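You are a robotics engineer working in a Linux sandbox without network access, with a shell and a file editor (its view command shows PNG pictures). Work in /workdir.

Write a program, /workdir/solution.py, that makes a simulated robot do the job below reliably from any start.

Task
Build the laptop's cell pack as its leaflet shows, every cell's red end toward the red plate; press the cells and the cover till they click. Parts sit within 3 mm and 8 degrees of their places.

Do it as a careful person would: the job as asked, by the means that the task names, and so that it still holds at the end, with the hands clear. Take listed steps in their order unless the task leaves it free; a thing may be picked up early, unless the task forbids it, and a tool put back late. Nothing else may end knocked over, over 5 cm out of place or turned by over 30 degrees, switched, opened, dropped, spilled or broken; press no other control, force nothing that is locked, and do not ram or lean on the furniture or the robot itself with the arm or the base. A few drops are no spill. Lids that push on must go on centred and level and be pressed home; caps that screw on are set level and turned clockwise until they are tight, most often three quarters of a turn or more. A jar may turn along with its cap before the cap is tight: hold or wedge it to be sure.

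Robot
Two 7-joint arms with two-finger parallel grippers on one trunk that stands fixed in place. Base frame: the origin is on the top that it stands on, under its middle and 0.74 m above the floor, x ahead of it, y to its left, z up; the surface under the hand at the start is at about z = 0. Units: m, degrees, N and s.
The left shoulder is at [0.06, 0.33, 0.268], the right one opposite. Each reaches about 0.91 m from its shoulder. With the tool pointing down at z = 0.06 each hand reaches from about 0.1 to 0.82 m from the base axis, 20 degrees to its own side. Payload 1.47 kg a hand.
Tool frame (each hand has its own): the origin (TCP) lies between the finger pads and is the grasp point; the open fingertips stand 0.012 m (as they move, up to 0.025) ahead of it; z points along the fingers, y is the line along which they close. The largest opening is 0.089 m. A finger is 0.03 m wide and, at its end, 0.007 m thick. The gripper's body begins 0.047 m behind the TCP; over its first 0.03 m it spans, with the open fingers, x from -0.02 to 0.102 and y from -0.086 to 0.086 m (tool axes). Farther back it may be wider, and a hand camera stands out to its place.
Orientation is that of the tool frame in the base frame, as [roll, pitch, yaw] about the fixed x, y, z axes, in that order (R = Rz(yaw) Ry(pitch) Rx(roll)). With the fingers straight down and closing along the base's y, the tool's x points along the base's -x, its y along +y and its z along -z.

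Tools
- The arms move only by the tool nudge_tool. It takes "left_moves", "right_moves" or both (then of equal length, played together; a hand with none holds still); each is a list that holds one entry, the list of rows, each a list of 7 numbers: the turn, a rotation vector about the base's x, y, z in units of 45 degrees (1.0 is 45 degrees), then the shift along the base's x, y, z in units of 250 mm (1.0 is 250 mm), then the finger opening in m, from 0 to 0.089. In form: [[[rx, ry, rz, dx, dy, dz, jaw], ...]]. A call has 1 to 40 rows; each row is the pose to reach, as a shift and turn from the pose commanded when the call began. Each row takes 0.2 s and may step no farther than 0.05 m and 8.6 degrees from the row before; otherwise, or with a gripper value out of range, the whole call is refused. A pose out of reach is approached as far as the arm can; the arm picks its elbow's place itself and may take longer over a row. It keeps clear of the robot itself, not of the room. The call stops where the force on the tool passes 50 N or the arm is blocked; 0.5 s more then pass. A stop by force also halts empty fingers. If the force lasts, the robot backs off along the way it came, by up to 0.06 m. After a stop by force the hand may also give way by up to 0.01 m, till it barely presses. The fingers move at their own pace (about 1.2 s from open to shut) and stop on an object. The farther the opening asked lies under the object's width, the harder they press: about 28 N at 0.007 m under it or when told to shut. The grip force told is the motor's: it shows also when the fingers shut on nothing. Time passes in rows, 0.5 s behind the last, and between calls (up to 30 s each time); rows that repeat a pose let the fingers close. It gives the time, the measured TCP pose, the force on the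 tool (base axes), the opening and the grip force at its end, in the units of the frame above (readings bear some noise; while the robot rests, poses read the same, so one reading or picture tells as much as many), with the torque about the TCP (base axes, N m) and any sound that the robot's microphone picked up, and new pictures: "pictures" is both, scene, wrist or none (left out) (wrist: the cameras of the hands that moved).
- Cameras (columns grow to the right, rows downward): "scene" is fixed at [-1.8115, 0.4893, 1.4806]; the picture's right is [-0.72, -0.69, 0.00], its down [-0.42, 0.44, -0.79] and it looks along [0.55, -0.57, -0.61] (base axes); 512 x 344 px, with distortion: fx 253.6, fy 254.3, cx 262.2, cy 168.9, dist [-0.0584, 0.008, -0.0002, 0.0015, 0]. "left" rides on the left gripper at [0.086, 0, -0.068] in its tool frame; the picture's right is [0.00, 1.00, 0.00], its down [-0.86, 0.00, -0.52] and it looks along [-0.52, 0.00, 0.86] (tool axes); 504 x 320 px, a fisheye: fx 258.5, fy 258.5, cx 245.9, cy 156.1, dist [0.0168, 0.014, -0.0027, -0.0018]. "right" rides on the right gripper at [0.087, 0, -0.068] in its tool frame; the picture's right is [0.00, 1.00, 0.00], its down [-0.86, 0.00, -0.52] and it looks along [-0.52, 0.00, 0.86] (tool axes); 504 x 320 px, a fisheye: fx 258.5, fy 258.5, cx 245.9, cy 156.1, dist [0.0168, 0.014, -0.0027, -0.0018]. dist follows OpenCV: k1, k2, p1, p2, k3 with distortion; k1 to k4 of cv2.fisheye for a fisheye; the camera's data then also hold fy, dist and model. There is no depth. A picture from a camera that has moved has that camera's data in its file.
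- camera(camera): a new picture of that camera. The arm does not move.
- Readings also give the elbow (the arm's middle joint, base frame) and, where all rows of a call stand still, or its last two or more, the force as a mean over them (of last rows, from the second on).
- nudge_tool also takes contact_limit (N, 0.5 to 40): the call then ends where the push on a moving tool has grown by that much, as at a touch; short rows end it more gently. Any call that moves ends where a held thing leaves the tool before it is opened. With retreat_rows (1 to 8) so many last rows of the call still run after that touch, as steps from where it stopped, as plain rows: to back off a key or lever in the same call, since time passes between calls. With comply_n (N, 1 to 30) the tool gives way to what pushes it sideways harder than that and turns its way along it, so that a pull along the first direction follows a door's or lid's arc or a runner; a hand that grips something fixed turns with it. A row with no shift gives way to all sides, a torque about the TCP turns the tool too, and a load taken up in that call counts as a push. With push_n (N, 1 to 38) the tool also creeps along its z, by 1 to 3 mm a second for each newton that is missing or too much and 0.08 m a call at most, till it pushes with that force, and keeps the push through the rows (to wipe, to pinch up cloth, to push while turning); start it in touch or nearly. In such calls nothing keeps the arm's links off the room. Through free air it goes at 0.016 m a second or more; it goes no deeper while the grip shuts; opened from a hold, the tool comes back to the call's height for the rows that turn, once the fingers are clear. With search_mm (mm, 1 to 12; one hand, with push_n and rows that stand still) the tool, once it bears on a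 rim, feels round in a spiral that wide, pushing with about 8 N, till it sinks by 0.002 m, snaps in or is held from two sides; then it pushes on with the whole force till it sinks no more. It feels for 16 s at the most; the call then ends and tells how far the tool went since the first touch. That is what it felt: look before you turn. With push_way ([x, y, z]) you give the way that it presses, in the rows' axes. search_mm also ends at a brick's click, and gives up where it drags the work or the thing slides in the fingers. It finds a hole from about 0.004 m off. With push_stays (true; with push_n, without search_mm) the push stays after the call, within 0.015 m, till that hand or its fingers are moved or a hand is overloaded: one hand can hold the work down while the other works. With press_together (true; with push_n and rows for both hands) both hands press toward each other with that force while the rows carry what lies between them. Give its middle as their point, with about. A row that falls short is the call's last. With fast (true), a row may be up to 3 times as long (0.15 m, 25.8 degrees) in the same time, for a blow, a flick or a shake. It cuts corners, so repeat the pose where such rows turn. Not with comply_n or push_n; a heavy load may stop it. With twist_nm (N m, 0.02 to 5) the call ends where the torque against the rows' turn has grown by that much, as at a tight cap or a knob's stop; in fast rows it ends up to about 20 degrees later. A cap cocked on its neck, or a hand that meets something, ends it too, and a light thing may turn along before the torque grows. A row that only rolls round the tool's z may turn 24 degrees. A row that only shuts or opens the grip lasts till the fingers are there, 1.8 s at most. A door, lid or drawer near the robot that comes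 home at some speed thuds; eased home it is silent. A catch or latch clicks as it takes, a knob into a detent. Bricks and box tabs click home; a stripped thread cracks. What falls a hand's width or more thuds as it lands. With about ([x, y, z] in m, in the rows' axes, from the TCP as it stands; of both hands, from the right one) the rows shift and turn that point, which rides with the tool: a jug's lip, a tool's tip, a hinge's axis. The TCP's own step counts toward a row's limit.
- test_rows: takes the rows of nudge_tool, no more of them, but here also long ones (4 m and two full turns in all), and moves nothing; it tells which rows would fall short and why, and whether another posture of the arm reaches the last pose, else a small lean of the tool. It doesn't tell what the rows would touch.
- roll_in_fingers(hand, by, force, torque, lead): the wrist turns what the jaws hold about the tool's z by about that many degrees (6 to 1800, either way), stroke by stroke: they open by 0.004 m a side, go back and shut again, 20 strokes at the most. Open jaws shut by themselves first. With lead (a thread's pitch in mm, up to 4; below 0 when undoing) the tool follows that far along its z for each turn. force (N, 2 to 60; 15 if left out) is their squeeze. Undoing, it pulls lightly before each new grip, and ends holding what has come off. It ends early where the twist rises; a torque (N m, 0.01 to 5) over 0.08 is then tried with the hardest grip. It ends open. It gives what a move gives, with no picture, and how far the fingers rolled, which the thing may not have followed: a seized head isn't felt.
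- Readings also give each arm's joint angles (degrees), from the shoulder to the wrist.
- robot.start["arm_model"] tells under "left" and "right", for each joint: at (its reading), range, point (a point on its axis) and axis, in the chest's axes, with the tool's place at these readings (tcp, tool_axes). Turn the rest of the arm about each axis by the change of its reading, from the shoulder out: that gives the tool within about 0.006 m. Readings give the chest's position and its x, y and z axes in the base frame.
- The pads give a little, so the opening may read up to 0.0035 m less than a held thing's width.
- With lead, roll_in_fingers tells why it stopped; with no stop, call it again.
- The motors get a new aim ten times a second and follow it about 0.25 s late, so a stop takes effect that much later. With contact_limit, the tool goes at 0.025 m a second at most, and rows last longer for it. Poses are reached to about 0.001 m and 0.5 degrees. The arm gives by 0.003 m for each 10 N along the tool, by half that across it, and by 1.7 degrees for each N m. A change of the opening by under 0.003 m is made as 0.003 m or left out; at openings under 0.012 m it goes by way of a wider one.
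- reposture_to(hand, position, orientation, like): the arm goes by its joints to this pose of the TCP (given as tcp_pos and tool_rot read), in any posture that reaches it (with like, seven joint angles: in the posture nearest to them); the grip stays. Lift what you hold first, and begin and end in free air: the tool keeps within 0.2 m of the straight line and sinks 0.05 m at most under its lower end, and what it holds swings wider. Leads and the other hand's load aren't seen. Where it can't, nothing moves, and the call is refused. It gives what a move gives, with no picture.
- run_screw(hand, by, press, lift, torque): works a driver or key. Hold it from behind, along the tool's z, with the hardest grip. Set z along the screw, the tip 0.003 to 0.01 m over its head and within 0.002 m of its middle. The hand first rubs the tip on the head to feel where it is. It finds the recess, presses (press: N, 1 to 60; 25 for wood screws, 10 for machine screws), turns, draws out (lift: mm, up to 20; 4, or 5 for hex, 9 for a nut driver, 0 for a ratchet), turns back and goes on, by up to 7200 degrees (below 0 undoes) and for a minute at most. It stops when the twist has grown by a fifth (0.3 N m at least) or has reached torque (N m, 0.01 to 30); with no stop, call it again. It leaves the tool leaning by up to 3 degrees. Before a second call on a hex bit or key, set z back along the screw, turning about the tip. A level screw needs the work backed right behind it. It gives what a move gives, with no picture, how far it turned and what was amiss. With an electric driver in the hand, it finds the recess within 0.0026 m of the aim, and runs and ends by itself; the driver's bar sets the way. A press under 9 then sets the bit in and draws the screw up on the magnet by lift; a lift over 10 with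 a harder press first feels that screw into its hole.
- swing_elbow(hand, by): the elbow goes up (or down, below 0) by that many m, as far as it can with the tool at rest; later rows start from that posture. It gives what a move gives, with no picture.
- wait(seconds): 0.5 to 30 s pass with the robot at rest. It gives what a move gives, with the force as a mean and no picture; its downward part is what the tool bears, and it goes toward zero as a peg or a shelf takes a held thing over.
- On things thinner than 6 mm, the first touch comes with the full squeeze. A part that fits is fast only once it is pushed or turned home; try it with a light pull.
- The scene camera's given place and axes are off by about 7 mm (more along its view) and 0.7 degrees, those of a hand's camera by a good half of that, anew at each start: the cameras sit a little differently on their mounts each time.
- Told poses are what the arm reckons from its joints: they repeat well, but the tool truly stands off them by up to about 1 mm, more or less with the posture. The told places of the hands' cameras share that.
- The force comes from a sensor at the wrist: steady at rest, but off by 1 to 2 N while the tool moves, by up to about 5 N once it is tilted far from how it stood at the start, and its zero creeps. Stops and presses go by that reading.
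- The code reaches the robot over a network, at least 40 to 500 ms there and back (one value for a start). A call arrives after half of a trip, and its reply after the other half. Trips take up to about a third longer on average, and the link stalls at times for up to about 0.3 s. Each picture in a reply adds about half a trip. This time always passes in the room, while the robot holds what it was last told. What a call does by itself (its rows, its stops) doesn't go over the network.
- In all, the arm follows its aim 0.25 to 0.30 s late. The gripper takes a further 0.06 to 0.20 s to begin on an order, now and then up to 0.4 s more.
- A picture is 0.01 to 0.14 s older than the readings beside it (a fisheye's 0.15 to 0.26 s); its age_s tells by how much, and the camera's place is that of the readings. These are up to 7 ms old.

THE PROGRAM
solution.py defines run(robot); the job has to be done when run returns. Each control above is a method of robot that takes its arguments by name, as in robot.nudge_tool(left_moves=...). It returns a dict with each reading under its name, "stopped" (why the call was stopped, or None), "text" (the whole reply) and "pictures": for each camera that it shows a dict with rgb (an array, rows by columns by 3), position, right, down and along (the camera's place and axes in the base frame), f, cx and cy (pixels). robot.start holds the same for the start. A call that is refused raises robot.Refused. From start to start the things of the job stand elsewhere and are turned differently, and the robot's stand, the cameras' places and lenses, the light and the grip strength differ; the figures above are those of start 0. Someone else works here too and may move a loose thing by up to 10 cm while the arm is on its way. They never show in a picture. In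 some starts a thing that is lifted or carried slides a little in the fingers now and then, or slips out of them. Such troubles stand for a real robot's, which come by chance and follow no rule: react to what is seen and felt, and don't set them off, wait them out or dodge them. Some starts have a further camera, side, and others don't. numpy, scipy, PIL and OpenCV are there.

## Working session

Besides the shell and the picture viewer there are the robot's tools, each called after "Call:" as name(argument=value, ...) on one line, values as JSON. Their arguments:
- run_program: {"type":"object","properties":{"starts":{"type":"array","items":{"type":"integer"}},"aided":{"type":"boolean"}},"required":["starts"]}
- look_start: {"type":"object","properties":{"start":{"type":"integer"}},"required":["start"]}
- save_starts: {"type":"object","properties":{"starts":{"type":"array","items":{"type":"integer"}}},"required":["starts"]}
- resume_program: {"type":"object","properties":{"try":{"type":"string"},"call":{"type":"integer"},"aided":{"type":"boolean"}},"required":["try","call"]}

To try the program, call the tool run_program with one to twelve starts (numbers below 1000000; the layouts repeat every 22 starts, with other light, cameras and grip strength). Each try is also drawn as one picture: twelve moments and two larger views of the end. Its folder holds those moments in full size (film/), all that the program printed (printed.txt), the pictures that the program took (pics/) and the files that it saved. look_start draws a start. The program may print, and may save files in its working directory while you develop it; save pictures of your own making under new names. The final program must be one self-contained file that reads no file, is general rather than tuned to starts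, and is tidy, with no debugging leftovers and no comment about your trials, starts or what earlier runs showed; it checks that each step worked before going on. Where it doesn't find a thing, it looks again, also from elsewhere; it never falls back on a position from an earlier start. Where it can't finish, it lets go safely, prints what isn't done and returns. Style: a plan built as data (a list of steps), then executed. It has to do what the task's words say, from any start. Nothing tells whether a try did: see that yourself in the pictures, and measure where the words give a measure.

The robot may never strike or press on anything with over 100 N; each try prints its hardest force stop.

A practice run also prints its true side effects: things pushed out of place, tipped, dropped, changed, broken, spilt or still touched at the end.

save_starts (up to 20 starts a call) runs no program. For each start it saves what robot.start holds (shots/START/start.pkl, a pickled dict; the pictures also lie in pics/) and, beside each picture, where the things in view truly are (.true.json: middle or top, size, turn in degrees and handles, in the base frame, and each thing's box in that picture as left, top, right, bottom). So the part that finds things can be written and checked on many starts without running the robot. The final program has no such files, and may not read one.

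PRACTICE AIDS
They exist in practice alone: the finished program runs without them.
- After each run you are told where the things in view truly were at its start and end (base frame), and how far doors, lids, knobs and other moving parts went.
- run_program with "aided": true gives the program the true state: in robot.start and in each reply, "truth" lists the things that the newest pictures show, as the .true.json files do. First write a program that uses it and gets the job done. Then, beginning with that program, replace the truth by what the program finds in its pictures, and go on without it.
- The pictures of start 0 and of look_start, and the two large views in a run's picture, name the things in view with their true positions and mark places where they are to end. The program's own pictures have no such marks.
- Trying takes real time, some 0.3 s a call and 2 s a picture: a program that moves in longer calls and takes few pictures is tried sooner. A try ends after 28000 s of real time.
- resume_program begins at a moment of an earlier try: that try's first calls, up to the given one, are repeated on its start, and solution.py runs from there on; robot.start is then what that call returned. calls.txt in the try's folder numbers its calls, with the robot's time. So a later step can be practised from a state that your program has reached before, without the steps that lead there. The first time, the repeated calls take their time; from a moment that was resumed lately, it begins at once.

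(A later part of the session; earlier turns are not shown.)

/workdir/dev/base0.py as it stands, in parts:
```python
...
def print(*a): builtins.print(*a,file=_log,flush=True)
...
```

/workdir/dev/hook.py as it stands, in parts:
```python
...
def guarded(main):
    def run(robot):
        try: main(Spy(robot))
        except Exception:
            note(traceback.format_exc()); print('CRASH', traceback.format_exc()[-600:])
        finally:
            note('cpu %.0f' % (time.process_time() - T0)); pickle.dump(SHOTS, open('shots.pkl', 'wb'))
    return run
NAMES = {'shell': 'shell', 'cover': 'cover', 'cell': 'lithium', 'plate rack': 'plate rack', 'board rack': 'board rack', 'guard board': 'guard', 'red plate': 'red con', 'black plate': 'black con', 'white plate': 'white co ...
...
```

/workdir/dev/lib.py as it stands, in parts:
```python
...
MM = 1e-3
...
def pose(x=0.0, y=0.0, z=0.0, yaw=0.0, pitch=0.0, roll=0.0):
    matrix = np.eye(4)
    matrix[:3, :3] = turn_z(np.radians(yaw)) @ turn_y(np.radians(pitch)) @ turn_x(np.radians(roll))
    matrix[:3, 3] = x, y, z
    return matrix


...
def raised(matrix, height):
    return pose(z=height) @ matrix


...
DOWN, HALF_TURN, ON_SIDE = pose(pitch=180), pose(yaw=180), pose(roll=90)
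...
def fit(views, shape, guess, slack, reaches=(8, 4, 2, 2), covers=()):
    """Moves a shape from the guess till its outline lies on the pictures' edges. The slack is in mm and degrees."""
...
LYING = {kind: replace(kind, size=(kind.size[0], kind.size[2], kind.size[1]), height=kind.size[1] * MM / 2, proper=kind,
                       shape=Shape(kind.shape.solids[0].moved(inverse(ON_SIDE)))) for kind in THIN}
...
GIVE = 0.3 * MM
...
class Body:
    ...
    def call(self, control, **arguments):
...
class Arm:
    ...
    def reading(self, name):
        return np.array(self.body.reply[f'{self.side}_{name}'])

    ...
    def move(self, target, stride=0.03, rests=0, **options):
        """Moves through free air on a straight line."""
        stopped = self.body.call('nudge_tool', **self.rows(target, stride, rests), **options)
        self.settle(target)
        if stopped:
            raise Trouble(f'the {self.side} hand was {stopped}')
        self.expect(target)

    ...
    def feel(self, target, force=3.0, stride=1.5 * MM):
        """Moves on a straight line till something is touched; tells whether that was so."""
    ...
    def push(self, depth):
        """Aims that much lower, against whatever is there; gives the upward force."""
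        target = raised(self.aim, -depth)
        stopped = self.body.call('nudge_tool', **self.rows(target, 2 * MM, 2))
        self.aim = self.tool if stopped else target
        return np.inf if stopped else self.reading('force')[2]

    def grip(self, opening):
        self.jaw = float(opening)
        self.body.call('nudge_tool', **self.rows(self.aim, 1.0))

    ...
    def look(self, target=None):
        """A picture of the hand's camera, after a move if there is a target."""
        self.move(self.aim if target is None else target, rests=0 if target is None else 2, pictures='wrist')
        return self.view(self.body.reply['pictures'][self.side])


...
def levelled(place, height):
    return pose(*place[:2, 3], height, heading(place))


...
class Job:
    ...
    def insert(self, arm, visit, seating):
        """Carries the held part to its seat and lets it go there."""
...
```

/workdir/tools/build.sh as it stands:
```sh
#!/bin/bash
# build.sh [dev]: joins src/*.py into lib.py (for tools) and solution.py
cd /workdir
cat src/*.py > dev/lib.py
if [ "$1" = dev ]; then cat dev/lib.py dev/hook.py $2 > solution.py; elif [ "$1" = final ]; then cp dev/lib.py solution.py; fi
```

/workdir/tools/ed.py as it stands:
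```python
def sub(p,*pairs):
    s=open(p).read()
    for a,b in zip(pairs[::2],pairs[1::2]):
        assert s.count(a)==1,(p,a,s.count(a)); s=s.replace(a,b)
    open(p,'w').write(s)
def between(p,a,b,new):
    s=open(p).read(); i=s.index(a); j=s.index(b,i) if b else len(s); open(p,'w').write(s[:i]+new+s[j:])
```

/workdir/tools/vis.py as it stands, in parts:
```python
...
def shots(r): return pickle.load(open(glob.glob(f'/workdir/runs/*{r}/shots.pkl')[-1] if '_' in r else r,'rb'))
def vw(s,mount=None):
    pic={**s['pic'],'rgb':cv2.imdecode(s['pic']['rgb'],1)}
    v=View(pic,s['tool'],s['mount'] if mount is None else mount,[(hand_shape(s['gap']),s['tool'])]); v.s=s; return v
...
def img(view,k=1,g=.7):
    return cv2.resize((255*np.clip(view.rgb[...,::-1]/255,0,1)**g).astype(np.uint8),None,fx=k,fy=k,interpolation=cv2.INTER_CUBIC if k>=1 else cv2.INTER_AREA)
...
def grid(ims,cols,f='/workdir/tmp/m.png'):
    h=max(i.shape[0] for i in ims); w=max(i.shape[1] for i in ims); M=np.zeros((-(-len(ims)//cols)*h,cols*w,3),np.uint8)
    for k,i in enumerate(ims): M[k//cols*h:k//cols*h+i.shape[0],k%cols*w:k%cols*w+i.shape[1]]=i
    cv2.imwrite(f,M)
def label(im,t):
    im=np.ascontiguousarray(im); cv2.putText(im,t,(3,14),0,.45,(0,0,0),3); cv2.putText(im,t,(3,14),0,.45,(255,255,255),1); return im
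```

```bash
cd /workdir && f=runs/034_start21/log.txt; grep -A3 'lim2 ' $f | grep -v '^--' | awk 'NR<150' | grep -v 'track\|take\|strays' | cut -c1-130 | sed 's/STOP stopped in row [0-9]* (right hand): //' | head -90
```

```text
  #73 t175 nud l d[  0.   0. -22.] r0.0 n15 lim2 -> [377.8 198.7  26.7] g54.8 F[ 0.8 -0.2 -0.3]  STOP stopped in row 15 (left hand
  #74 t177 nud l d[0. 0. 0.] r0.0 n1 -> [377.8 198.3  28.3] g46.4 F[-0.3  0.   2.4]  
  #75 t178 nud l d[ 0.  0. 15.] r0.0 n3 -> [377.2 198.5  42.4] g46.4 F[ 0.5 -0.2 -0.6]  
  #76 t180 nud l d[-0.17  0.01 55.32] r0.4 n2 -> [377.  198.9  97.6] g46.4 F[ 0.4 -0.3 -0.5]  
  #99 t232 nud l d[  0.   0. -22.] r0.0 n15 lim2 -> [318.1  15.2  25.2] g25.6 F[-0.1 -0.1  0.2]  STOP stopped in row 15 (left hand
  #100 t233 nud l d[0. 0. 0.] r0.0 n1 -> [318.1  15.1  25.4] g17.6 F[-0.1 -0.6  0.1]  
  #101 t235 nud l d[ 0.  0. 15.] r0.0 n3 -> [318.   15.8  40. ] g17.6 F[ 0.3 -0.3 -0.6]  
  #102 t236 nud l d[-0.17  0.3  54.23] r0.1 n2 -> [317.8  15.8  94.7] g17.6 F[ 0.3 -0.5 -0.3]  
  #337 t659 nud r d[  0.   0. -22.] r0.0 n15 lim2 -> [ 386.2 -204.1   33.5] g26.5 F[ 0.  -0.1  0.4]  STOP stopped in row 15 (right
  #338 t661 nud r d[0. 0. 0.] r0.0 n1 -> [ 386.3 -204.2   33.8] g18.5 F[ 0.1 -0.6  1. ]  
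  #339 t662 nud r d[ 0.  0. 15.] r0.0 n3 -> [ 386.1 -204.4   48.3] g18.5 F[-0.1 -0.3 -0.6]  
  #340 t663 nud r d[ 0.25  0.1  54.16] r0.3 n2 -> [ 386.2 -204.7  103.3] g18.5 F[ 0.3 -0.1 -0.4]  
  #363 t711 nud r d[  0.   0. -22.] r0.0 n15 lim2 -> [ 465.8 -193.7   26.1] g26.0 F[ 0.4 -0.4  0.4]  STOP stopped in row 15 (right
  #364 t713 nud r d[0. 0. 0.] r0.0 n1 -> [ 465.9 -193.7   26.3] g18.1 F[ 0.5 -0.4  0.6]  
  #365 t714 nud r d[ 0.  0. 15.] r0.0 n3 -> [ 465.2 -194.2   40.9] g18.1 F[ 0.2 -0.4 -0.4]  
  #366 t716 nud r d[-0.35 -0.66 53.36] r0.1 n2 -> [ 465.2 -195.8   94.5] g6.3 F[ 0.3 -0.2 -0.1]  STOP stopped in row 2 (right hand
  #386 t752 nud r d[  0.   0. -22.] r0.0 n15 lim2 -> [ 421.6 -203.9   26. ] g26.0 F[ 0.3 -0.1 -0.5]  STOP stopped in row 15 (right
  #387 t754 nud r d[0. 0. 0.] r0.0 n1 -> [ 421.6 -203.9   26.1] g17.6 F[ 0.3 -0.4  0.8]  
  #388 t755 nud r d[ 0.  0. 15.] r0.0 n3 -> [ 420.3 -204.    40.8] g17.6 F[ 0.1 -0.1 -0.6]  
  #389 t756 nud r d[-0.09 -0.4  53.36] r0.2 n2 -> [ 420.2 -205.    93.8] g17.6 F[ 0.2 -0.3 -0.7]  
  #411 t799 nud r d[  0.   0. -22.] r0.0 n15 lim2 -> [ 336.4 -239.6   30.1] g25.6 F[ 0.3 -0.4 -0.4]  STOP stopped in row 15 (right
  #412 t801 nud r d[0. 0. 0.] r0.0 n1 -> [ 336.4 -239.5   31.4] g2.1 F[0.3 0.  3.8]  
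  #413 t802 nud r d[0. 0. 0.] r0.0 n1 -> [ 335.9 -239.5   30.4] g25.6 F[-0.3 -0.5  0.1]  
  #414 t804 nud r d[ 0.   0.  69.6] r0.0 n3 -> [ 336.  -239.7   99.7] g25.6 F[ 0.4 -0.3 -0.3]  
  #431 t841 nud r d[  0.   0. -22.] r0.0 n15 lim2 -> [ 323.7 -246.5   27.9] g26.0 F[-0.1 -0.6 -0.1]  STOP stopped in row 15 (right
  #432 t842 nud r d[0. 0. 0.] r0.0 n1 -> [ 323.9 -246.5   28.1] g18.1 F[ 0.7 -0.2  0.5]  
  #433 t844 nud r d[ 0.  0. 15.] r0.0 n3 -> [ 323.4 -246.4   43. ] g18.1 F[ 0.   0.  -0.7]  
  #434 t845 nud r d[ 0.07  0.03 54.03] r0.2 n2 -> [ 323.7 -246.6   97.1] g18.1 F[ 0.3 -0.2 -0.4]  
  #496 t965 nud r d[  0.   0. -22.] r0.0 n15 lim2 -> [ 459.4 -195.8   25.6] g26.5 F[ 0.3  0.  -0.3]  STOP stopped in row 14 (right
  #497 t967 nud r d[0. 0. 0.] r0.0 n1 -> [ 459.6 -196.4   27.8] g6.7 F[-1.1 -0.3  1.2]  the he
!! STOP 497 stopped in row 1 (right hand): the held thing left the tool; the commanded pose is now the measured one
  #498 t969 nud r d[0. 0. 0.] r0.0 n1 -> [ 459.8 -196.5   27.8] g25.6 F[ 0.2 -0.5 -0.5]  
  #516 t1005 nud r d[  0.   0. -22.] r0.0 n15 lim2 -> [ 463.6 -195.3   25.8] g26.0 F[-0.3 -0.1  0.3]  STOP stopped in row 15 (righ
  #517 t1006 nud r d[0. 0. 0.] r0.0 n1 -> [ 464.5 -195.2   27.8] g7.6 F[-0.1 -0.2  1. ]  the h
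!! STOP 517 stopped in row 1 (right hand): the held thing left the tool; the commanded pose is now the measured one
  #518 t1008 nud r d[0. 0. 0.] r0.0 n1 -> [ 464.5 -195.1   27.9] g25.6 F[ 0.4 -0.4  0. ]  
  #536 t1044 nud r d[  0.   0. -22.] r0.0 n15 lim2 -> [ 471.6 -194.1   25.7] g26.0 F[ 0.7 -0.3 -0.1]  STOP stopped in row 15 (righ
  #537 t1046 nud r d[0. 0. 0.] r0.0 n1 -> [ 472.3 -194.    27.8] g2.3 F[ 0.6 -0.2  0.6]  the f
!! STOP 537 stopped in row 1 (right hand): the force on the tool passed its limit at 50 N (the readings are from after the stop); 
  #538 t1048 nud r d[0. 0. 0.] r0.0 n1 -> [ 471.2 -194.8   28. ] g26.0 F[ 0.3 -0.1  0. ]  
  #556 t1082 nud r d[  0.   0. -22.] r0.0 n15 lim2 -> [ 477.5 -193.3   25.7] g26.0 F[-0.2 -0.2  0.3]  STOP stopped in row 15 (righ
  #557 t1084 nud r d[0. 0. 0.] r0.0 n1 -> [ 478.2 -194.2   27.5] g6.3 F[ 0.5 -0.8  3. ]  the f
!! STOP 557 stopped in row 1 (right hand): the force on the tool passed its limit at 50 N (the readings are from after the stop); 
  #558 t1085 nud r d[0. 0. 0.] r0.0 n1 -> [ 477.5 -193.2   26.1] g26.5 F[ 0.2 -0.5 -0.7]  
  #576 t1122 nud r d[  0.   0. -22.] r0.0 n15 lim2 -> [ 480.8 -191.5   25.9] g26.0 F[ 0.  -0.1 -0.2]  STOP stopped in row 15 (righ
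  #577 t1123 nud r d[0. 0. 0.] r0.0 n1 -> [ 480.8 -191.6   26.1] g17.6 F[ 0.3 -0.1  0.3]  
  #578 t1125 nud r d[ 0.  0. 15.] r0.0 n3 -> [ 480.2 -191.5   40.7] g6.1 F[ 0.6 -0.3 -0.4]  th
!! STOP 578 stopped in row 3 (right hand): the held thing left the tool; the commanded pose is now the measured one
  #599 t1163 nud r d[  0.   0. -22.] r0.0 n15 lim2 -> [ 484.2 -190.5   25.7] g25.6 F[ 0.3  0.  -0.3]  STOP stopped in row 14 (righ
  #600 t1165 nud r d[0. 0. 0.] r0.0 n1 -> [ 484.7 -191.1   27.8] g6.7 F[ 0.2 -0.2  0.7]  the h
!! STOP 600 stopped in row 1 (right hand): the held thing left the tool; the commanded pose is now the measured one
  #601 t1167 nud r d[0. 0. 0.] r0.0 n1 -> [ 484.7 -191.    28. ] g26.0 F[-0.1 -0.1  0.2]  
  #620 t1204 nud r d[  0.   0. -22.] r0.0 n15 lim2 -> [ 491.9 -188.7   25.8] g25.6 F[ 0.5 -0.3 -0.4]  STOP stopped in row 14 (righ
  #621 t1206 nud r d[0. 0. 0.] r0.0 n1 -> [ 492.5 -188.7   27.7] g7.1 F[-0.1  0.3  1.7]  the f
!! STOP 621 stopped in row 1 (right hand): the force on the tool passed its limit at 50 N (the readings are from after the stop); 
  #622 t1207 nud r d[0. 0. 0.] r0.0 n1 -> [ 492.1 -189.    27.4] g26.5 F[-0.5 -0.7  1.2]  
  #639 t1239 nud r d[  0.   0. -22.] r0.0 n15 lim2 -> [ 498.2 -187.7   25.7] g26.0 F[ 0.2 -0.4  0. ]  STOP stopped in row 15 (righ
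  #640 t1241 nud r d[0. 0. 0.] r0.0 n1 -> [ 498.7 -187.1   28. ] g7.6 F[-0.5 -0.5  1.1]  the h
!! STOP 640 stopped in row 1 (right hand): the held thing left the tool; the commanded pose is now the measured one
  #641 t1243 nud r d[0. 0. 0.] r0.0 n1 -> [ 498.7 -187.1   27.9] g25.6 F[ 0.4 -0.3 -0.5]  
  #658 t1276 nud r d[  0.   0. -22.] r0.0 n15 lim2 -> [ 503.2 -185.7   25.8] g26.0 F[-0.2 -0.5  0.5]  STOP stopped in row 15 (righ
  #659 t1279 nud r d[0. 0. 0.] r0.0 n1 -> [ 504.1 -184.9   28. ] g8.0 F[ 0.3 -0.5  0.8]  the h
!! STOP 659 stopped in row 1 (right hand): the held thing left the tool; the commanded pose is now the measured one
  #660 t1280 nud r d[0. 0. 0.] r0.0 n1 -> [ 504.1 -184.8   28.1] g25.6 F[ 0.3 -0.1 -0.3]  
  #678 t1317 nud r d[  0.   0. -22.] r0.0 n15 lim2 -> [ 510.2 -184.6   25.8] g26.0 F[ 0.6 -0.3  0.2]  STOP stopped in row 15 (righ
  #679 t1319 nud r d[0. 0. 0.] r0.0 n1 -> [ 510.3 -184.6   26. ] g17.6 F[ 0.3 -0.4  0.5]  
  #680 t1320 nud r d[ 0.  0. 15.] r0.0 n4 -> [ 509.6 -184.7   40.6] g6.1 F[ 0.3 -0.2 -0.4]  th
!! STOP 680 stopped in row 4 (right hand): the held thing left the tool; the commanded pose is now the measured one
  #699 t1355 nud r d[  0.   0. -22.] r0.0 n15 lim2 -> [ 512.9 -183.6   26.1] g26.0 F[ 0.1 -0.3  0.2]  STOP stopped in row 14 (righ
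  #700 t1357 nud r d[0. 0. 0.] r0.0 n1 -> [ 513.5 -183.6   28. ] g7.1 F[-0.8 -0.3  1.8]  the h
!! STOP 700 stopped in row 1 (right hand): the held thing left the tool; the commanded pose is now the measured one
  #701 t1358 nud r d[0. 0. 0.] r0.0 n1 -> [ 514.  -183.7   28. ] g26.5 F[ 0.5 -0.5  0.2]  
  #719 t1396 nud r d[  0.   0. -22.] r0.0 n15 lim2 -> [ 518.9 -182.5   26. ] g26.0 F[ 0.2 -0.2  0.5]  STOP stopped in row 15 (righ
  #720 t1397 nud r d[0. 0. 0.] r0.0 n1 -> [ 519.  -182.4   26.1] g17.6 F[ 0.8 -0.2  0.1]  
  #721 t1399 nud r d[ 0.  0. 15.] r0.0 n3 -> [ 519.5 -181.7   41.3] g17.6 F[ 0.6 -0.3 -0.6]  
  #722 t1400 nud r d[ 0.2   0.31 53.43] r0.2 n2 -> [ 519.  -181.1   94. ] g17.6 F[ 0.8 -0.2 -1. ]  
  #748 t1453 nud r d[  0.   0. -22.] r0.0 n15 lim2 -> [ 278.2 -497.1   25.2] g25.6 F[ 0.5 -0.3  0. ]  STOP stopped in row 15 (righ
  #749 t1454 nud r d[0. 0. 0.] r0.0 n1 -> [ 278.2 -497.1   25.4] g18.1 F[ 0.7  0.  -0.1]  
  #750 t1456 nud r d[ 0.  0. 15.] r0.0 n3 -> [ 278.2 -497.1   40.4] g18.1 F[ 0.5  0.2 -0.3]  
  #751 t1457 nud r d[-0.03  0.23 54.36] r0.1 n2 -> [ 277.5 -496.6   94.3] g18.1 F[ 0.7 -0.2 -0.7]  
```

```bash
cd /workdir && cat tools/vis.py; cat dev/exp11.py | head -40
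```

```text
import sys; sys.path.insert(0,'/workdir/dev')
from lib import *
import pickle,glob,time
np.set_printoptions(precision=2,suppress=True,linewidth=170)
def tool_of(p,r):
    m=np.eye(4); m[:3,:3]=Rotation.from_euler('xyz',r,degrees=True).as_matrix(); m[:3,3]=p; return m
def he_mount(x):
    m=CAMERA_MOUNT@small_move([0,0,0,*x[3:6]]); m[:3,3]+=np.array(x[:3])*MM; return m
def ps(m): return '(%.1f %.1f %.1f|%.1f)' % (*m[:3, 3] * 1e3, heading(m))
def shots(r): return pickle.load(open(glob.glob(f'/workdir/runs/*{r}/shots.pkl')[-1] if '_' in r else r,'rb'))
def vw(s,mount=None):
    pic={**s['pic'],'rgb':cv2.imdecode(s['pic']['rgb'],1)}
    v=View(pic,s['tool'],s['mount'] if mount is None else mount,[(hand_shape(s['gap']),s['tool'])]); v.s=s; return v
def tpose(t): return pose(*t['centre'],yaw=t['yaw'])
def img(view,k=1,g=.7):
    return cv2.resize((255*np.clip(view.rgb[...,::-1]/255,0,1)**g).astype(np.uint8),None,fx=k,fy=k,interpolation=cv2.INTER_CUBIC if k>=1 else cv2.INTER_AREA)
def draw(view,items,k=2,crop=None,g=.7,rot=True):
    im=img(view,k,g); allp=[]
    for shape,place,covers in items:
        e=find_edges(view,shape,place,2,covers); px=view.pixels(carried(place,e.points)); m=e.misses(place); allp.append(px)
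        for p,c,d in zip(px,e.clear,m):
            cv2.circle(im,tuple(int(round(v*16)) for v in (p+.5)*k-.5),14,(0,255,255) if c and abs(d)<1 else (255,0,255),-1,cv2.LINE_AA,4)
    if crop:
        p=np.vstack(allp); c=(p.min(0)+p.max(0))/2*k if len(p) else np.zeros(2)
        im=cv2.getRectSubPix(im,crop,(float(round(c[0])),float(round(c[1]))))
    return im[::-1,::-1].copy() if rot else im
def grid(ims,cols,f='/workdir/tmp/m.png'):
    h=max(i.shape[0] for i in ims); w=max(i.shape[1] for i in ims); M=np.zeros((-(-len(ims)//cols)*h,cols*w,3),np.uint8)
    for k,i in enumerate(ims): M[k//cols*h:k//cols*h+i.shape[0],k%cols*w:k%cols*w+i.shape[1]]=i
    cv2.imwrite(f,M)
def label(im,t):
    im=np.ascontiguousarray(im); cv2.putText(im,t,(3,14),0,.45,(0,0,0),3); cv2.putText(im,t,(3,14),0,.45,(255,255,255),1); return im

def main(robot):
    job = Job(robot); body = job.body; bench = job.bench
    bench.survey()
    rng = np.random.default_rng(int(abs(robot.start['left_tcp_pos'][0]) * 1e5))
    for step in PLAN[:5]:
        try:
            tag(step.name)
            for a in body.arms: a.shunned, a.barred = [], []
            job.fetch(step); arm = job.carrier; part = arm.held
            put, seating = job.way_in(step, arm, arm.hold)
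            mode = rng.integers(4) if put else 0
            if mode in (1, 3):
                arm.other.park(put.balls())
                f = rng.uniform(.1, .7) if mode == 1 else rng.uniform(.7, .95)
                arm.travel(arm.joints + f * (put.way[-1] - arm.joints))
            elif mode == 2:
                arm.go_above(put)
            if mode in (0, 2):
                arm.move(raised(arm.aim, -rng.uniform(0, .035)) @ pose(*rng.uniform(-.004, .004, 2), 0, 0, *rng.uniform(-6, 6, 2)))
            note('DROP', step.name, mode, ps(arm.tool)); job.let_go(arm); bench.parts.remove(part); arm.lift(); arm.grip(.06)
            tag('far ' + step.kind.name); v = bench.look_at(part.place, .22, (0, 90, 180, 270))
            ts = [t for t in v.truth if NAMES[step.kind.name] in t['name'] and 'centre' in t and (abs(t['tilt']) > 3 or t['centre'][2] < .0125 or t['centre'][2] > .0155)]
            if not ts: print(step.name, mode, 'not lying'); continue
            t = min(ts, key=lambda t: np.linalg.norm(np.array(t['centre'])[:2] - part.place[:2, 3]))
            print(step.name, mode, 'from', ps(part.place), 'to', t['centre'], t['tilt'])
            tag('near ' + step.kind.name); v = bench.look_at(pose(*t['centre']), .11, (0, 45, 90, 135, 180, 225, 270, 315))
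            arm = min(body.arms, key=lambda a: distance(a.tool, v.tool)); c = arm.aim.copy()
            for w in (1, -1): arm.look(c @ pose(y=w * .05))
        except Trouble as e:
            print(step.name, e)
            for a in body.arms:
                if a.held: job.let_go(a)
                with suppress(Trouble): a.lift()
run = guarded(main)
```

```bash
cd /workdir && sed -n '694,704p' runs/034_start21/log.txt | cut -c1-150 && cat > tools/mk13.py <<'EOF'
import sys; sys.path.insert(0,'/workdir/tools')
from vis import *
S=shots(sys.argv[1]); m={s['hand']:s['mount'].tolist() for s in S}
open('/workdir/tmp/exp.py','w').write('MOUNTS=%r\n'%m+open('/workdir/dev/'+sys.argv[2]).read()+'\n'+'\n'.join(sys.argv[3:])+'\n')
EOF
cat > dev/exp13.py <<'EOF'
def main(robot):
    job = Job(robot); body = job.body; bench = job.bench
    for a in body.arms: a.mount[:] = MOUNTS[a.side]
    arm = next(a for a in body.arms if a.side == SIDE); kind = LYING[KIND]
    place = pose(*np.array(AT[:2]) * MM, kind.height, AT[2]); W = kind.size[1]
    flip = 0 if (place @ DOWN)[:3, 0] @ arm.tool[:3, 0] > 0 else 180
    for pre, under, lean in CONFIGS:
      try:
        arm.move(raised(arm.aim, .07 - arm.aim[2, 3])); arm.grip((W + 12) * MM)
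        v = arm.look(place @ pose(0, 0, .07, flip) @ DOWN)
        f = max((fit([v], kind.shape, place @ pose(x, y), (10, 10, 0, 0, 0, 10), (8, 4, 2, 2)) for x in (0, .01, -.01) for y in (0, .008, -.008, .016, -.016)), key=lambda f: f.match)
        if f.match < .6: print('lost', f.match); return
        place = f.place
        tool = levelled(place, 0) @ pose(0, 0, 0, flip, *lean) @ pose(z=.0245) @ DOWN
        arm.move(raised(tool, .008)); arm.grip((W + 5) * MM); idle = arm.reading('force')[2]
        arm.feel(raised(tool, -3 * MM), 2.0); z0 = arm.tool[2, 3]
        F = arm.push(pre * GIVE) - idle if pre else 0; z1 = arm.tool[2, 3]
        arm.grip(max(W - under, 0) * MM)
        out = 'pre %g under %g lean %s: z %.1f %.1f %.1f F %.1f %.1f g %.1f' % (pre, under, lean, z0 * 1e3, z1 * 1e3, arm.tool[2, 3] * 1e3, F, arm.reading('force')[2] - idle, arm.gap * 1e3)
        out += ' N%.0f' % body.reply[SIDE + '_grasp_force']
        try:
            if arm.gap > (W - 3) * MM:
                arm.move(raised(tool, .012), 5 * MM); out += ' up %.1f' % (arm.gap * 1e3)
                body.call('wait', seconds=10); out += ' wait %.1f' % (arm.gap * 1e3)
                for k in range(3):
                    arm.move(raised(tool, .06), .05); arm.move(raised(tool, .012), .05); out += ' sh %.1f' % (arm.gap * 1e3)
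                arm.move(raised(tool, .003)); out += ' OK'
        except Trouble as e: out += ' LOST'
        print(out)
      except Trouble as e: print(e)
      arm.grip((W + 12) * MM)
run = guarded(main)
EOF
python tools/mk13.py 034_start21 exp13.py "SIDE='right'; KIND=BOARD; AT=(459.3,-196.2,103.5)" "CONFIGS=[(p,u,(0,0)) for r in range(2) for p in (5,10,20) for u in (1,3,11)]" && tools/build.sh dev tmp/exp.py
```

```text
== STEP guard board cpu 98
 take guard board (459.3 -196.2 1.8|103.5) right grasp (-0.2 -1.0 22.6|180.0) lean -1 3 open 26 cost 0.0 0.6 []
  #491 t955 rep r J[-78 -38  94 134  48  54  60] off 0 -> [ 459.1 -197.1   94.4] g88.8 F[ 0.3 -0.4 -0.6]  
  #492 t957 nud r d[0. 0. 0.] r0.0 n1 -> [ 459.3 -196.7   94.4] g26.5 F[ 0.2 -0.3 -0.5]  
  #493 t958 nud r d[0. 0. 0.] r0.0 n1 PIC132 -> [ 459.3 -196.7   94.4] g26.5 F[ 0.3 -0.3 -0.5]  
   track guard board True (459.4 -196.7 1.8|103.3) p0.5 ERR[-1.0 -1.2 0.8|0.3] tilt90 0.97
  #494 t960 nud r d[  0.06  -0.29 -38.02] r0.2 n4 PIC133 -> [ 459.6 -196.3   56.4] g26.5 F[ 0.  -0.1 -0.4]  
   track guard board True (459.6 -196.4 1.8|103.5) p0.5 ERR[-0.8 -1.5 0.7|0.5] tilt90 0.94
  #495 t962 nud r d[  0.23   0.24 -12.04] r0.1 n1 -> [ 460.  -196.8   44.1] g26.5 F[ 0.4 -0.3 -0.6]  
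  #496 t965 nud r d[  0.   0. -22.] r0.0 n15 lim2 -> [ 459.4 -195.8   25.6] g26.5 F[ 0.3  0.  -0.3]  STOP stopped in row 14 (right hand): the force on
  #497 t967 nud r d[0. 0. 0.] r0.0 n1 -> [ 459.6 -196.4   27.8] g6.7 F[-1.1 -0.3  1.2]  STOP stopped in row 1 (right hand): the held thing left the to
```

Call:
resume_program(try="034_start21", call=494, aided=true)

```text
start 21: the program ran to its end; ended at 1042 s after 43 calls; force stops 0; side effects: none; picture: runs/035_start21/film.png
truly, at the start (base frame, m): lower battery shell middle [0.243, -0.075, 0.006], turned 103.0 degrees; black contact plate middle [0.38, 0.173, 0.014], turned -91.0 degrees; white contact plate middle [0.382, 0.253, 0.014], turned -91.0 degrees; white contact plate middle [0.38, 0.133, 0.014], turned -91.0 degrees; red contact plate middle [0.381, 0.213, 0.014], turned -91.0 degrees; green guard board middle [0.367, -0.261, 0.014], turned -94.0 degrees; green lithium cell middle [0.223, 0.313, 0.009], turned 10.0 degrees; green lithium cell middle [0.057, 0.155, 0.009], turned -95.0 degrees; green lithium cell middle [0.463, 0.041, 0.009], turned -78.0 degrees; green lithium cell middle [0.116, -0.236, 0.009], turned -38.0 degrees; green lithium cell middle [0.525, -0.269, 0.009], turned -100.0 degrees; green lithium cell middle [0.294, -0.384, 0.009], turned 167.0 degrees; battery cover middle [0.384, -0.067, 0.01], turned -98.0 degrees; pink plate rack middle [0.381, 0.193, 0.006], turned -91.0 degrees; battery leaflet middle [0.626, 0.043, 0.133], turned -88.0 degrees; pink board rack middle [0.367, -0.261, 0.006], turned -94.0 degrees
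truly, at the end (base frame, m): lower battery shell middle [0.243, -0.076, 0.006], turned 103.0 degrees; black contact plate middle [0.269, -0.176, 0.011], turned 103.0 degrees; white contact plate middle [0.252, -0.109, 0.011], turned 103.0 degrees; white contact plate middle [0.237, -0.042, 0.011], turned 103.0 degrees; red contact plate middle [0.222, 0.026, 0.011], turned -77.0 degrees; green guard board middle [0.489, -0.192, 0.001], turned 102.0 degrees; green lithium cell middle [0.223, 0.313, 0.009], turned 10.0 degrees; green lithium cell middle [0.057, 0.155, 0.009], turned -95.0 degrees; green lithium cell middle [0.463, 0.041, 0.009], turned -78.0 degrees; green lithium cell middle [0.116, -0.236, 0.009], turned -38.0 degrees; green lithium cell middle [0.525, -0.269, 0.009], turned -100.0 degrees; green lithium cell middle [0.294, -0.384, 0.009], turned 167.0 degrees; battery cover middle [0.384, -0.066, 0.01], turned -98.0 degrees; pink board rack middle [0.367, -0.261, 0.006], turned -94.0 degrees; pink cell rest middle [0.258, -0.29, 0.004], turned -90.0 degrees; battery leaflet middle [0.626, 0.043, 0.133], turned -88.0 degrees
pre 5 under 1 lean (0, 0): z 25.7 25.7 25.8 F 2.8 6.1 g 17.6 N28 LOST
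pre 5 under 3 lean (0, 0): z 25.8 25.8 25.9 F 2.5 5.9 g 18.1 N15 up 17.6 wait 17.6 LOST
pre 5 under 11 lean (0, 0): z 25.9 25.9 26.0 F 2.9 3.8 g 17.6 N24 up 17.6 wait 17.6 sh 17.6 sh 17.6 LOST
lost 0.061224489795918366
```

```bash
cd /workdir && grep -n 'nud r' runs/035_start21/log.txt | sed -n '1,22p' | cut -c1-150; python - <<'EOF'
import sys; sys.path.insert(0,'tools')
from ed import sub
s=open('dev/exp13.py').read()
s=s.replace("""        f = max((fit([v], kind.shape, place @ pose(x, y), (10, 10, 0, 0, 0, 10), (8, 4, 2, 2)) for x in (0, .01, -.01) for y in (0, .008, -.008, .016, -.016)), key=lambda f: f.match)
""","""        t = min((t for t in v.truth if NAMES[KIND.name] in t['name']), key=lambda t: np.linalg.norm(place[:3, 3] - t['centre']))
        if np.linalg.norm(place[:3, 3] - t['centre']) > .01:
            place[:2, 3] = t['centre'][:2]; v = arm.look(place @ pose(0, 0, .07, flip) @ DOWN)
        place[:2, 3] = t['centre'][:2]
        if t['centre'][2] > .004:
            print('standing'); arm.grip(0.0); arm.move(place @ pose(0, .02, .036, flip) @ DOWN); arm.move(place @ pose(0, -.006, .036, flip) @ DOWN); continue
        f = max((fit([v], kind.shape, place @ pose(yaw=y), (3, 3, 0, 0, 0, 10), (8, 4, 2, 2)) for y in (0, 8, -8, 16, -16, 25, -25)), key=lambda f: f.match)
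""")
open('dev/exp13.py','w').write(s)
EOF
python tools/mk13.py 034_start21 exp13.py "SIDE='right'; KIND=BOARD; AT=(459.3,-196.2,103.5)" "CONFIGS=[(p,u,(0,0)) for r in range(2) for p in (12,22,35) for u in (3,11)]" && tools/build.sh dev tmp/exp.py
```

```text
1:  #1 t964 nud r d[ 0.   0.  25.4] r0.0 n1 -> [ 459.4 -196.4   69.9] g88.8 F[-0.1 -0.5 -0.8]  
2:  #2 t966 nud r d[0. 0. 0.] r0.0 n1 -> [ 459.4 -196.5   69.8] g29.6 F[-0.1 -0.4 -0.4]  
3:  #3 t967 nud r d[-0.1  0.4  1. ] r0.1 n3 PIC0 -> [ 459.3 -196.3   70.8] g29.6 F[ 0.2 -0.5 -0.5]  
4:  #4 t969 nud r d[ -0.26   0.12 -38.5 ] r0.2 n2 -> [ 459.4 -196.5   32. ] g29.6 F[ 0.1 -0.6 -0.5]  
5:  #5 t970 nud r d[0. 0. 0.] r0.0 n1 -> [ 459.2 -196.1   32.1] g22.5 F[ 0.5 -0.6 -0.6]  
6:  #6 t972 nud r d[  0.   0. -11.] r0.0 n8 lim2 -> [ 459.2 -195.4   25.7] g22.5 F[ 0.2  0.  -0.2]  STOP stopped in row 6 (right hand): the force on t
7:  #7 t974 nud r d[ 0.   0.  -1.5] r0.0 n3 -> [ 459.3 -195.5   25.7] g22.5 F[-0.8 -0.3  2.2]  
8:  #8 t975 nud r d[0. 0. 0.] r0.0 n1 -> [ 459.4 -195.4   25.8] g17.6 F[ 0.2 -0.5  5.5]  
9:  #9 t977 nud r d[-0.16 -0.68 12.3 ] r0.4 n3 -> [ 459.  -196.6   37.4] g16.0 F[ 0.2 -0.2 -0.5]  STOP stopped in row 3 (right hand): the held thing l
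12:  #10 t978 nud r d[0. 0. 0.] r0.0 n1 -> [ 459.  -196.7   37.1] g30.0 F[ 0.4 -0.5 -0.7]  
13:  #11 t979 nud r d[ 0.   0.  33.3] r0.0 n2 -> [ 458.5 -196.7   70.7] g30.0 F[ 0.3 -0.3 -0.7]  
14:  #12 t980 nud r d[0. 0. 0.] r0.0 n1 -> [ 458.7 -196.7   70.5] g30.0 F[ 0.3 -0.6 -0.5]  
15:  #13 t982 nud r d[0. 0. 1.] r0.0 n3 PIC1 -> [ 458.8 -196.6   71.5] g30.0 F[ 0.3 -0.3 -0.5]  
16:  #14 t983 nud r d[  4.04  -0.09 -38.5 ] r1.2 n2 -> [ 462.5 -196.9   33.2] g30.0 F[ 0.3 -0.5 -0.2]  
17:  #15 t985 nud r d[0. 0. 0.] r0.0 n1 -> [ 462.9 -196.8   33.3] g23.1 F[ 0.2 -0.5 -0.2]  
18:  #16 t987 nud r d[  0.     0.03 -11.  ] r0.0 n8 lim2 -> [ 462.8 -195.9   25.8] g23.1 F[ 0.1 -0.4  0. ]  STOP stopped in row 7 (right hand): the fo
19:  #17 t988 nud r d[ 0.   0.  -1.5] r0.0 n3 -> [ 462.8 -196.    25.8] g23.1 F[-0.2  1.1  2.3]  
20:  #18 t990 nud r d[0. 0. 0.] r0.0 n1 -> [ 463.2 -196.4   25.9] g18.1 F[-2.1  0.1  5.7]  
21:  #19 t992 nud r d[ 0.28 -0.27 12.2 ] r0.3 n3 -> [ 463.3 -197.    36.1] g17.6 F[ 0.1 -0.3 -0.8]  
23:  #21 t1004 nud r d[ 0.    0.13 48.  ] r0.0 n1 -> [ 463.3 -197.1   84.8] g17.6 F[ 0.  -0.3 -0.5]  
24:  #22 t1005 nud r d[  0.     0.23 -48.  ] r0.0 n1 -> [ 463.3 -197.6   72.3] g15.1 F[ 0.2 -0.5 -0.2]  STOP stopped in row 1 (right hand): the held t
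27:  #23 t1006 nud r d[0. 0. 0.] r0.0 n1 -> [ 463.2 -197.5   72.1] g30.0 F[ 0.1  0.  -0.5]  
```

Call:
resume_program(try="034_start21", call=494, aided=true)

```text
start 21: the program ran to its end; ended at 1330 s after 184 calls; force stops 0; side effects: none; picture: runs/036_start21/film.png
truly, at the start (base frame, m): lower battery shell middle [0.243, -0.075, 0.006], turned 103.0 degrees; black contact plate middle [0.38, 0.173, 0.014], turned -91.0 degrees; white contact plate middle [0.382, 0.253, 0.014], turned -91.0 degrees; white contact plate middle [0.38, 0.133, 0.014], turned -91.0 degrees; red contact plate middle [0.381, 0.213, 0.014], turned -91.0 degrees; green guard board middle [0.367, -0.261, 0.014], turned -94.0 degrees; green lithium cell middle [0.223, 0.313, 0.009], turned 10.0 degrees; green lithium cell middle [0.057, 0.155, 0.009], turned -95.0 degrees; green lithium cell middle [0.463, 0.041, 0.009], turned -78.0 degrees; green lithium cell middle [0.116, -0.236, 0.009], turned -38.0 degrees; green lithium cell middle [0.525, -0.269, 0.009], turned -100.0 degrees; green lithium cell middle [0.294, -0.384, 0.009], turned 167.0 degrees; battery cover middle [0.384, -0.067, 0.01], turned -98.0 degrees; pink plate rack middle [0.381, 0.193, 0.006], turned -91.0 degrees; battery leaflet middle [0.626, 0.043, 0.133], turned -88.0 degrees; pink board rack middle [0.367, -0.261, 0.006], turned -94.0 degrees
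truly, at the end (base frame, m): lower battery shell middle [0.243, -0.076, 0.006], turned 103.0 degrees; black contact plate middle [0.269, -0.176, 0.011], turned 103.0 degrees; white contact plate middle [0.252, -0.109, 0.011], turned 103.0 degrees; white contact plate middle [0.237, -0.042, 0.011], turned 103.0 degrees; red contact plate middle [0.222, 0.026, 0.011], turned -77.0 degrees; green guard board middle [0.495, -0.186, 0.001], turned 101.0 degrees; green lithium cell middle [0.223, 0.313, 0.009], turned 10.0 degrees; green lithium cell middle [0.057, 0.155, 0.009], turned -95.0 degrees; green lithium cell middle [0.463, 0.041, 0.009], turned -78.0 degrees; green lithium cell middle [0.116, -0.236, 0.009], turned -38.0 degrees; green lithium cell middle [0.525, -0.269, 0.009], turned -100.0 degrees; green lithium cell middle [0.294, -0.384, 0.009], turned 167.0 degrees; battery cover middle [0.384, -0.066, 0.01], turned -98.0 degrees; pink board rack middle [0.367, -0.261, 0.006], turned -94.0 degrees; pink cell rest middle [0.258, -0.29, 0.004], turned -90.0 degrees; battery leaflet middle [0.626, 0.043, 0.133], turned -88.0 degrees
pre 12 under 3 lean (0, 0): z 25.8 25.6 25.7 F 7.4 9.4 g 17.6 N16 up 17.6 wait 14.7 LOST
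pre 12 under 11 lean (0, 0): z 25.8 25.7 25.9 F 7.9 8.5 g 18.1 N28 LOST
pre 22 under 3 lean (0, 0): z 25.7 25.7 25.8 F 15.4 16.7 g 18.1 N16 up 18.1 wait 17.6 sh 17.6 sh 17.6 LOST
pre 22 under 11 lean (0, 0): z 25.7 25.7 25.8 F 17.4 17.5 g 17.6 N24 up 17.6 wait 17.6 LOST
pre 35 under 3 lean (0, 0): z 25.8 25.9 25.6 F 20.4 22.2 g 18.1 N16 up 18.1 wait 18.1 sh 18.1 sh 18.1 sh 18.1 OK
pre 35 under 11 lean (0, 0): z 25.4 25.6 25.8 F 22.4 24.5 g 18.1 N26 up 18.1 wait 18.1 sh 18.1 sh 18.1 sh 18.1 OK
pre 12 under 3 lean (0, 0): z 25.7 25.5 25.7 F 6.9 8.7 g 18.1 N16 up 18.1 wait 14.5 LOST
pre 12 under 11 lean (0, 0): z 25.9 25.8 25.9 F 6.9 10.0 g 18.1 N25 up 18.1 wait 18.1 sh 18.1 sh 18.1 sh 18.1 OK
pre 22 under 3 lean (0, 0): z 25.9 25.6 25.8 F 12.9 16.4 g 18.1 N15 up 18.1 wait 18.1 sh 18.1 sh 18.1 sh 18.1 OK
pre 22 under 11 lean (0, 0): z 25.9 24.8 25.8 F 14.6 15.1 g 18.1 N20 up 18.1 wait 18.1 sh 18.1 sh 18.1 sh 18.1 OK
pre 35 under 3 lean (0, 0): z 25.7 25.7 25.8 F 21.6 22.4 g 18.1 N19 up 18.1 wait 15.5 LOST
pre 35 under 11 lean (0, 0): z 25.8 25.6 25.8 F 19.8 21.6 g 18.1 N22 up 18.1 wait 18.1 sh 18.1 sh 18.1 sh 18.1 OK
```

```bash
cd /workdir && grep -n 'strays' runs/034_start20/log.txt | cut -c1-150 | head -12; python - <<'EOF'
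import sys; sys.path.insert(0,'tools')
from vis import *
S=shots('034_start20')
grid([label(img(vw(S[k]))[::-1,::-1],str(k)) for k in (29,31,33,44,46,64)],3)
for s in S[29:31]:
    for t in s['truth']:
        if 'rest' in t['name']: print(t)
EOF
```

```text
91:   strays [21, 22, 23] 0.77 m0.98 (302.0 -75.2 0.7|-28.5) t87 
96:   strays [21, 22, 23, 24, 25] 0.76 m0.98 (302.2 -74.9 1.6|-28.3) t87 
125:   strays [28, 29, 30] 0.76 m0.99 (199.7 137.8 1.8|68.8) t88 
130:   strays [28, 29, 30, 31, 32] 0.77 m0.99 (199.6 137.7 1.9|68.5) t90 
213:   strays [43, 44, 45] 0.64 m0.94 (299.3 49.6 7.1|17.8) t41 
218:   strays [43, 44, 45, 46, 47] 0.57 m0.85 (299.1 49.6 6.4|17.9) t39 
328:   strays [63, 64, 65] 0.77 m0.95 (300.0 50.9 1.5|24.8) t93 
333:   strays [63, 64, 65, 66, 67] 0.74 m0.94 (299.9 50.8 1.9|24.9) t94 
344:   strays [68, 69, 70] 0.74 m0.93 (300.4 50.8 1.9|25.2) t86 
349:   strays [68, 69, 70, 71, 72] 0.72 m0.92 (300.3 50.9 2.2|25.2) t94 
360:   strays [73, 74, 75] 0.75 m0.95 (300.2 50.9 1.7|25.2) t94 
365:   strays [73, 74, 75, 76, 77] 0.71 m0.92 (300.1 50.6 1.4|25.0) t85 
{'name': 'pink cell rest', 'centre': [0.258, 0.15, 0.004], 'size': [0.14, 0.08, 0.008], 'yaw': -90.0, 'tilt': 0, 'foot_top_z': [0.0, 0.008]}
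{'name': 'pink cell rest', 'centre': [0.258, 0.15, 0.004], 'size': [0.14, 0.08, 0.008], 'yaw': -90.0, 'tilt': 0, 'foot_top_z': [0.0, 0.008]}
```

View /workdir/tmp/m.png

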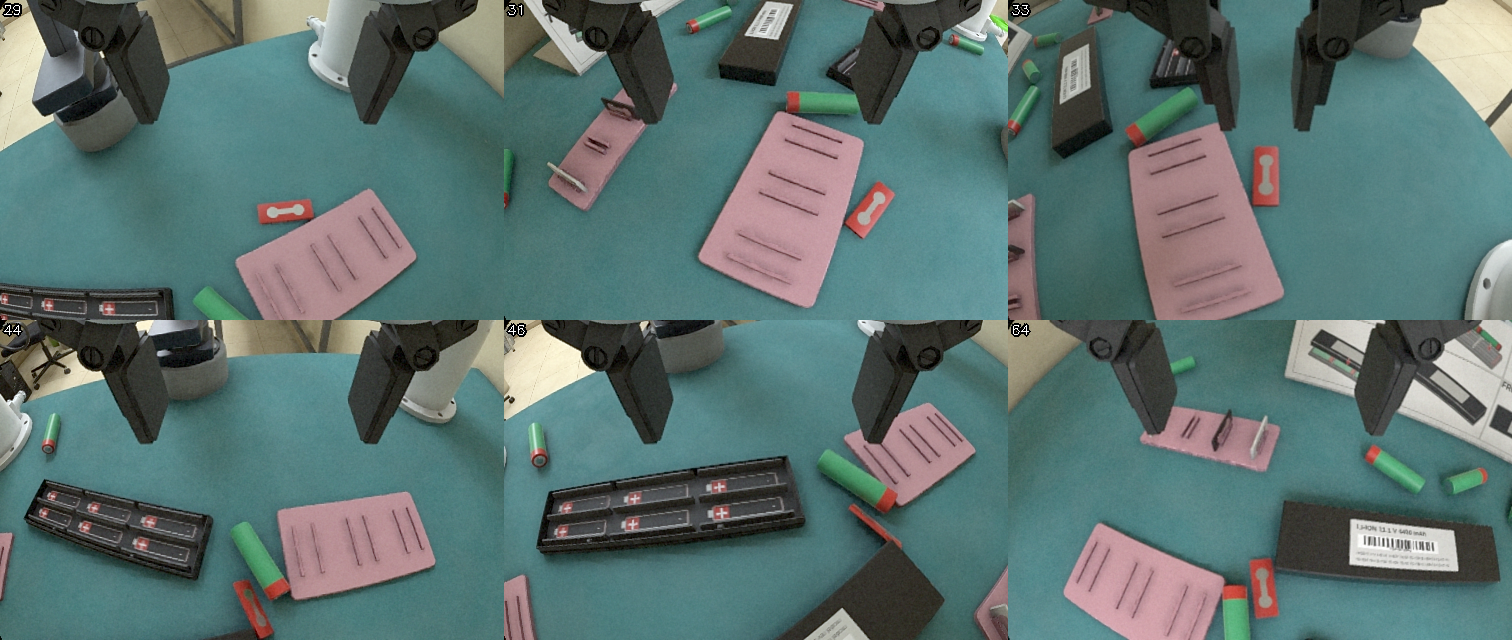

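```bash
cd /workdir && sed -n '495,509p' runs/034_start19/log.txt | grep stray | cut -c1-150; sed -n '640,655p' runs/034_start21/log.txt | grep stray| cut -c1-150;  sed -n '581,620p' runs/034_start18/log.txt | grep -v '^  #' | cut -c1-170; sed -n '800,826p' runs/034_start19/log.txt | cut -c1-150
```

```text
   strays [98, 99, 100] 0.15 m0.64 (375.3 -355.1 11.8|-68.6) t7 
   strays [98, 99, 100, 101, 102] 0.21 m0.71 (376.3 -353.9 13.1|-68.9) t1 
!! stray guard board inverted (376.3 -353.9 13.1|111.1) t1 raw z13.1 ERR[ 0.31 -0.86 -0.9 ] tilt0
   strays [120, 121, 122] 0.47 m0.72 (465.0 -195.1 10.2|-76.8) t5 
   strays [120, 121, 122, 123, 124] 0.44 m0.69 (465.6 -194.9 9.8|-76.8) t1 
!! stray guard board inverted (465.6 -194.9 9.4|-76.8) t1 raw z9.8 ERR[1.62 0.08 0.39] tilt0
 lay_down
 recover
   strays [112, 113, 114] 0.31 m0.56 (565.3 268.3 1.3|-78.8) t48 | 0.29 m0.50 (577.6 215.8 9.5|-78.4) t70 | 0.23 m0.39 (575.7 219.0 18.6|98.6) t66 
   strays [112, 113, 114, 115, 116] 0.20 m0.40 (567.6 295.4 -2.4|-77.3) t100 | 0.19 m0.38 (573.8 267.5 -0.6|-77.0) t113 | 0.19 m0.38 (573.8 267.2 -0.6|-77.0) t113 
   strays [112, 113, 114, 117, 118] 0.16 m0.29 (609.8 180.1 0.3|-81.9) t109 | 0.10 m0.20 (608.0 238.2 6.3|-1.4) t85 | 0.09 m0.19 (619.2 208.9 6.7|-82.0) t105 
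== STEP first white plate cpu 115
 take white plate (378.1 599.0 13.8|18.7) left grasp (0.0 0.0 27.2|-0.0) lean -0 0 open 18 cost 0.0 0.4 ['3.6']
   track plate rack True (396.9 541.9 0.0|108.8) p-0.0 ERR[0.2 1.0 0.0|179.8] tilt0 0.85
   track white plate True (378.0 599.0 13.8|18.5) p-0.0 ERR[-0.0 0.0 -0.2|-0.5] tilt0 0.75
   track plate rack True (397.7 541.5 0.0|108.9) p-0.0 ERR[-0.4 0.4 0.0|179.9] tilt0 0.80
== STEP guard board cpu 109
 make_room
 draw_out
  #558 t1075 rep l J[ 82  16 -16 120   6  45 -26] off 1 -> [ 261.4 -127.    99.7] g88.9 F[-0.4 -0.4 -0.3]  
   over left (0.0 -2.0 29.5|-0.0) lean 0
  #559 t1077 nud l d[0. 0. 0.] r0.0 n1 -> [ 261.4 -127.    99.5] g13.7 F[-0.2 -0.4 -0.5]  
  #560 t1078 nud l d[  0.   0. -40.] r0.0 n4 PIC158 -> [ 261.5 -126.7   59.4] g13.7 F[ 0.   0.1 -0.1]  
   track shell False (263.4 -126.9 0.0|-88.5) p-0.0 ERR[-0.6 -19.6 0.0|0.5] tilt0 0.28 0.24 0.24
 recover
 search
  #561 t1081 rep l J[ 80   5 -14 109   2  66 -24] off 5 -> [ 263.4 -127.1  239.4] g13.7 F[-0.2  0.  -0.6]  
  #562 t1083 nud l d[0. 0. 0.] r0.0 n1 -> [ 263.4 -127.   240.3] g88.9 F[-0.1 -0.3 -0.5]  
  #563 t1084 nud l d[0. 0. 0.] r0.0 n1 PIC159 -> [ 263.4 -127.   240.3] g88.9 F[-0.1 -0.2 -0.7]  
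   register shell [] 
  #564 t1086 rep l J[ 51  -5  -8 112   2  92 -16] off 1 -> [321.4  72.9 280.5] g88.9 F[-0.2 -0.2 -0.1]  
  #565 t1088 rep l J[ 20 -16   1 116   2 118  -9] off 0 -> [268.2 239.4 341.1] g88.9 F[ 0.3 -0.1 -0.4]  
  #566 t1090 rep l J[  6 -41  -9 104  -6 117 -24] off 0 -> [253.4 382.3 500.4] g88.9 F[-0.1 -0.3 -0.4]  
  #567 t1092 rep r J[ 46 -49   4 137   3  92 -12] off 0 -> [ 200.1 -148.6  340.4] g13.0 F[-0.1  0.2  0.4]  
  #568 t1095 nud r d[0. 0. 0.] r0.0 n1 -> [ 199.8 -149.7  340. ] g88.9 F[-0.2  0.1  0.2]  
  #569 t1096 nud r d[0. 0. 0.] r0.0 n1 PIC160 -> [ 199.8 -149.6  339.9] g88.9 F[-0.2  0.1  0.2]  
   register shell [] 
  #570 t1100 rep r J[  43  -46  -16  135  -11   91 -148] off 1 -> [ 300.5 -249.9  340. ] g88.9 F[-0.1  0.1  0.2]  
  #571 t1101 nud r d[0. 0. 0.] r0.0 n1 PIC161 -> [ 300.4 -249.8  340. ] g88.9 F[-0.1  0.   0.2]  
   register shell ['(282.4 -127.9 0.0|-88.5)'] 
!! TROUBLE in draw_out : the shell is not where it was
== STEP guard board cpu 115
 take guard board (226.7 -136.2 1.6|91.8) left grasp (0.2 0.7 22.8|180.0) lean 0 -2 open 26 cost 0.0 0.9 []
```

```bash
cd /workdir && python - <<'EOF'
import sys; sys.path.insert(0,'tools')
from vis import *
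ims=[]
for r,ks in (('034_start19',(101,102,158)),('034_start21',(122,123,124)),('034_start18',(112,113,114))):
    S=shots(r); ims+=[label(img(vw(S[k]))[::-1,::-1],r+' '+str(k)) for k in ks]
grid(ims,3)
EOF
grep -n 'shell' runs/034_start19/log.txt | grep track | tail -8 | cut -c1-120
```

```text
360:   track shell True (265.0 -127.0 0.0|-88.3) p-0.0 ERR[0.0 -0.0 0.0|-0.3] tilt0 0.85
366:   track shell True (265.1 -127.1 0.0|-88.4) p-0.0 ERR[0.1 0.1 0.0|-0.4] tilt0 0.84
372:   track shell True (265.2 -127.1 0.0|-88.3) p-0.0 ERR[0.1 0.2 0.0|-0.3] tilt0 0.85
381:   track shell True (264.9 -127.2 0.0|-88.4) p-0.0 ERR[0.2 -0.1 0.0|-0.4] tilt0 0.84
444:   track shell True (264.0 -127.2 0.0|-88.4) p-0.0 ERR[0.1 -1.0 0.0|-0.4] tilt0 0.77
446:   track shell True (263.5 -127.1 0.0|-88.4) p-0.0 ERR[0.0 -1.5 0.0|-0.4] tilt0 0.77
455:   track shell True (263.4 -126.9 0.0|-88.5) p-0.0 ERR[-0.1 -1.6 0.0|-0.5] tilt0 0.77
807:   track shell False (263.4 -126.9 0.0|-88.5) p-0.0 ERR[-0.6 -19.6 0.0|0.5] tilt0 0.28 0.24 0.24
```

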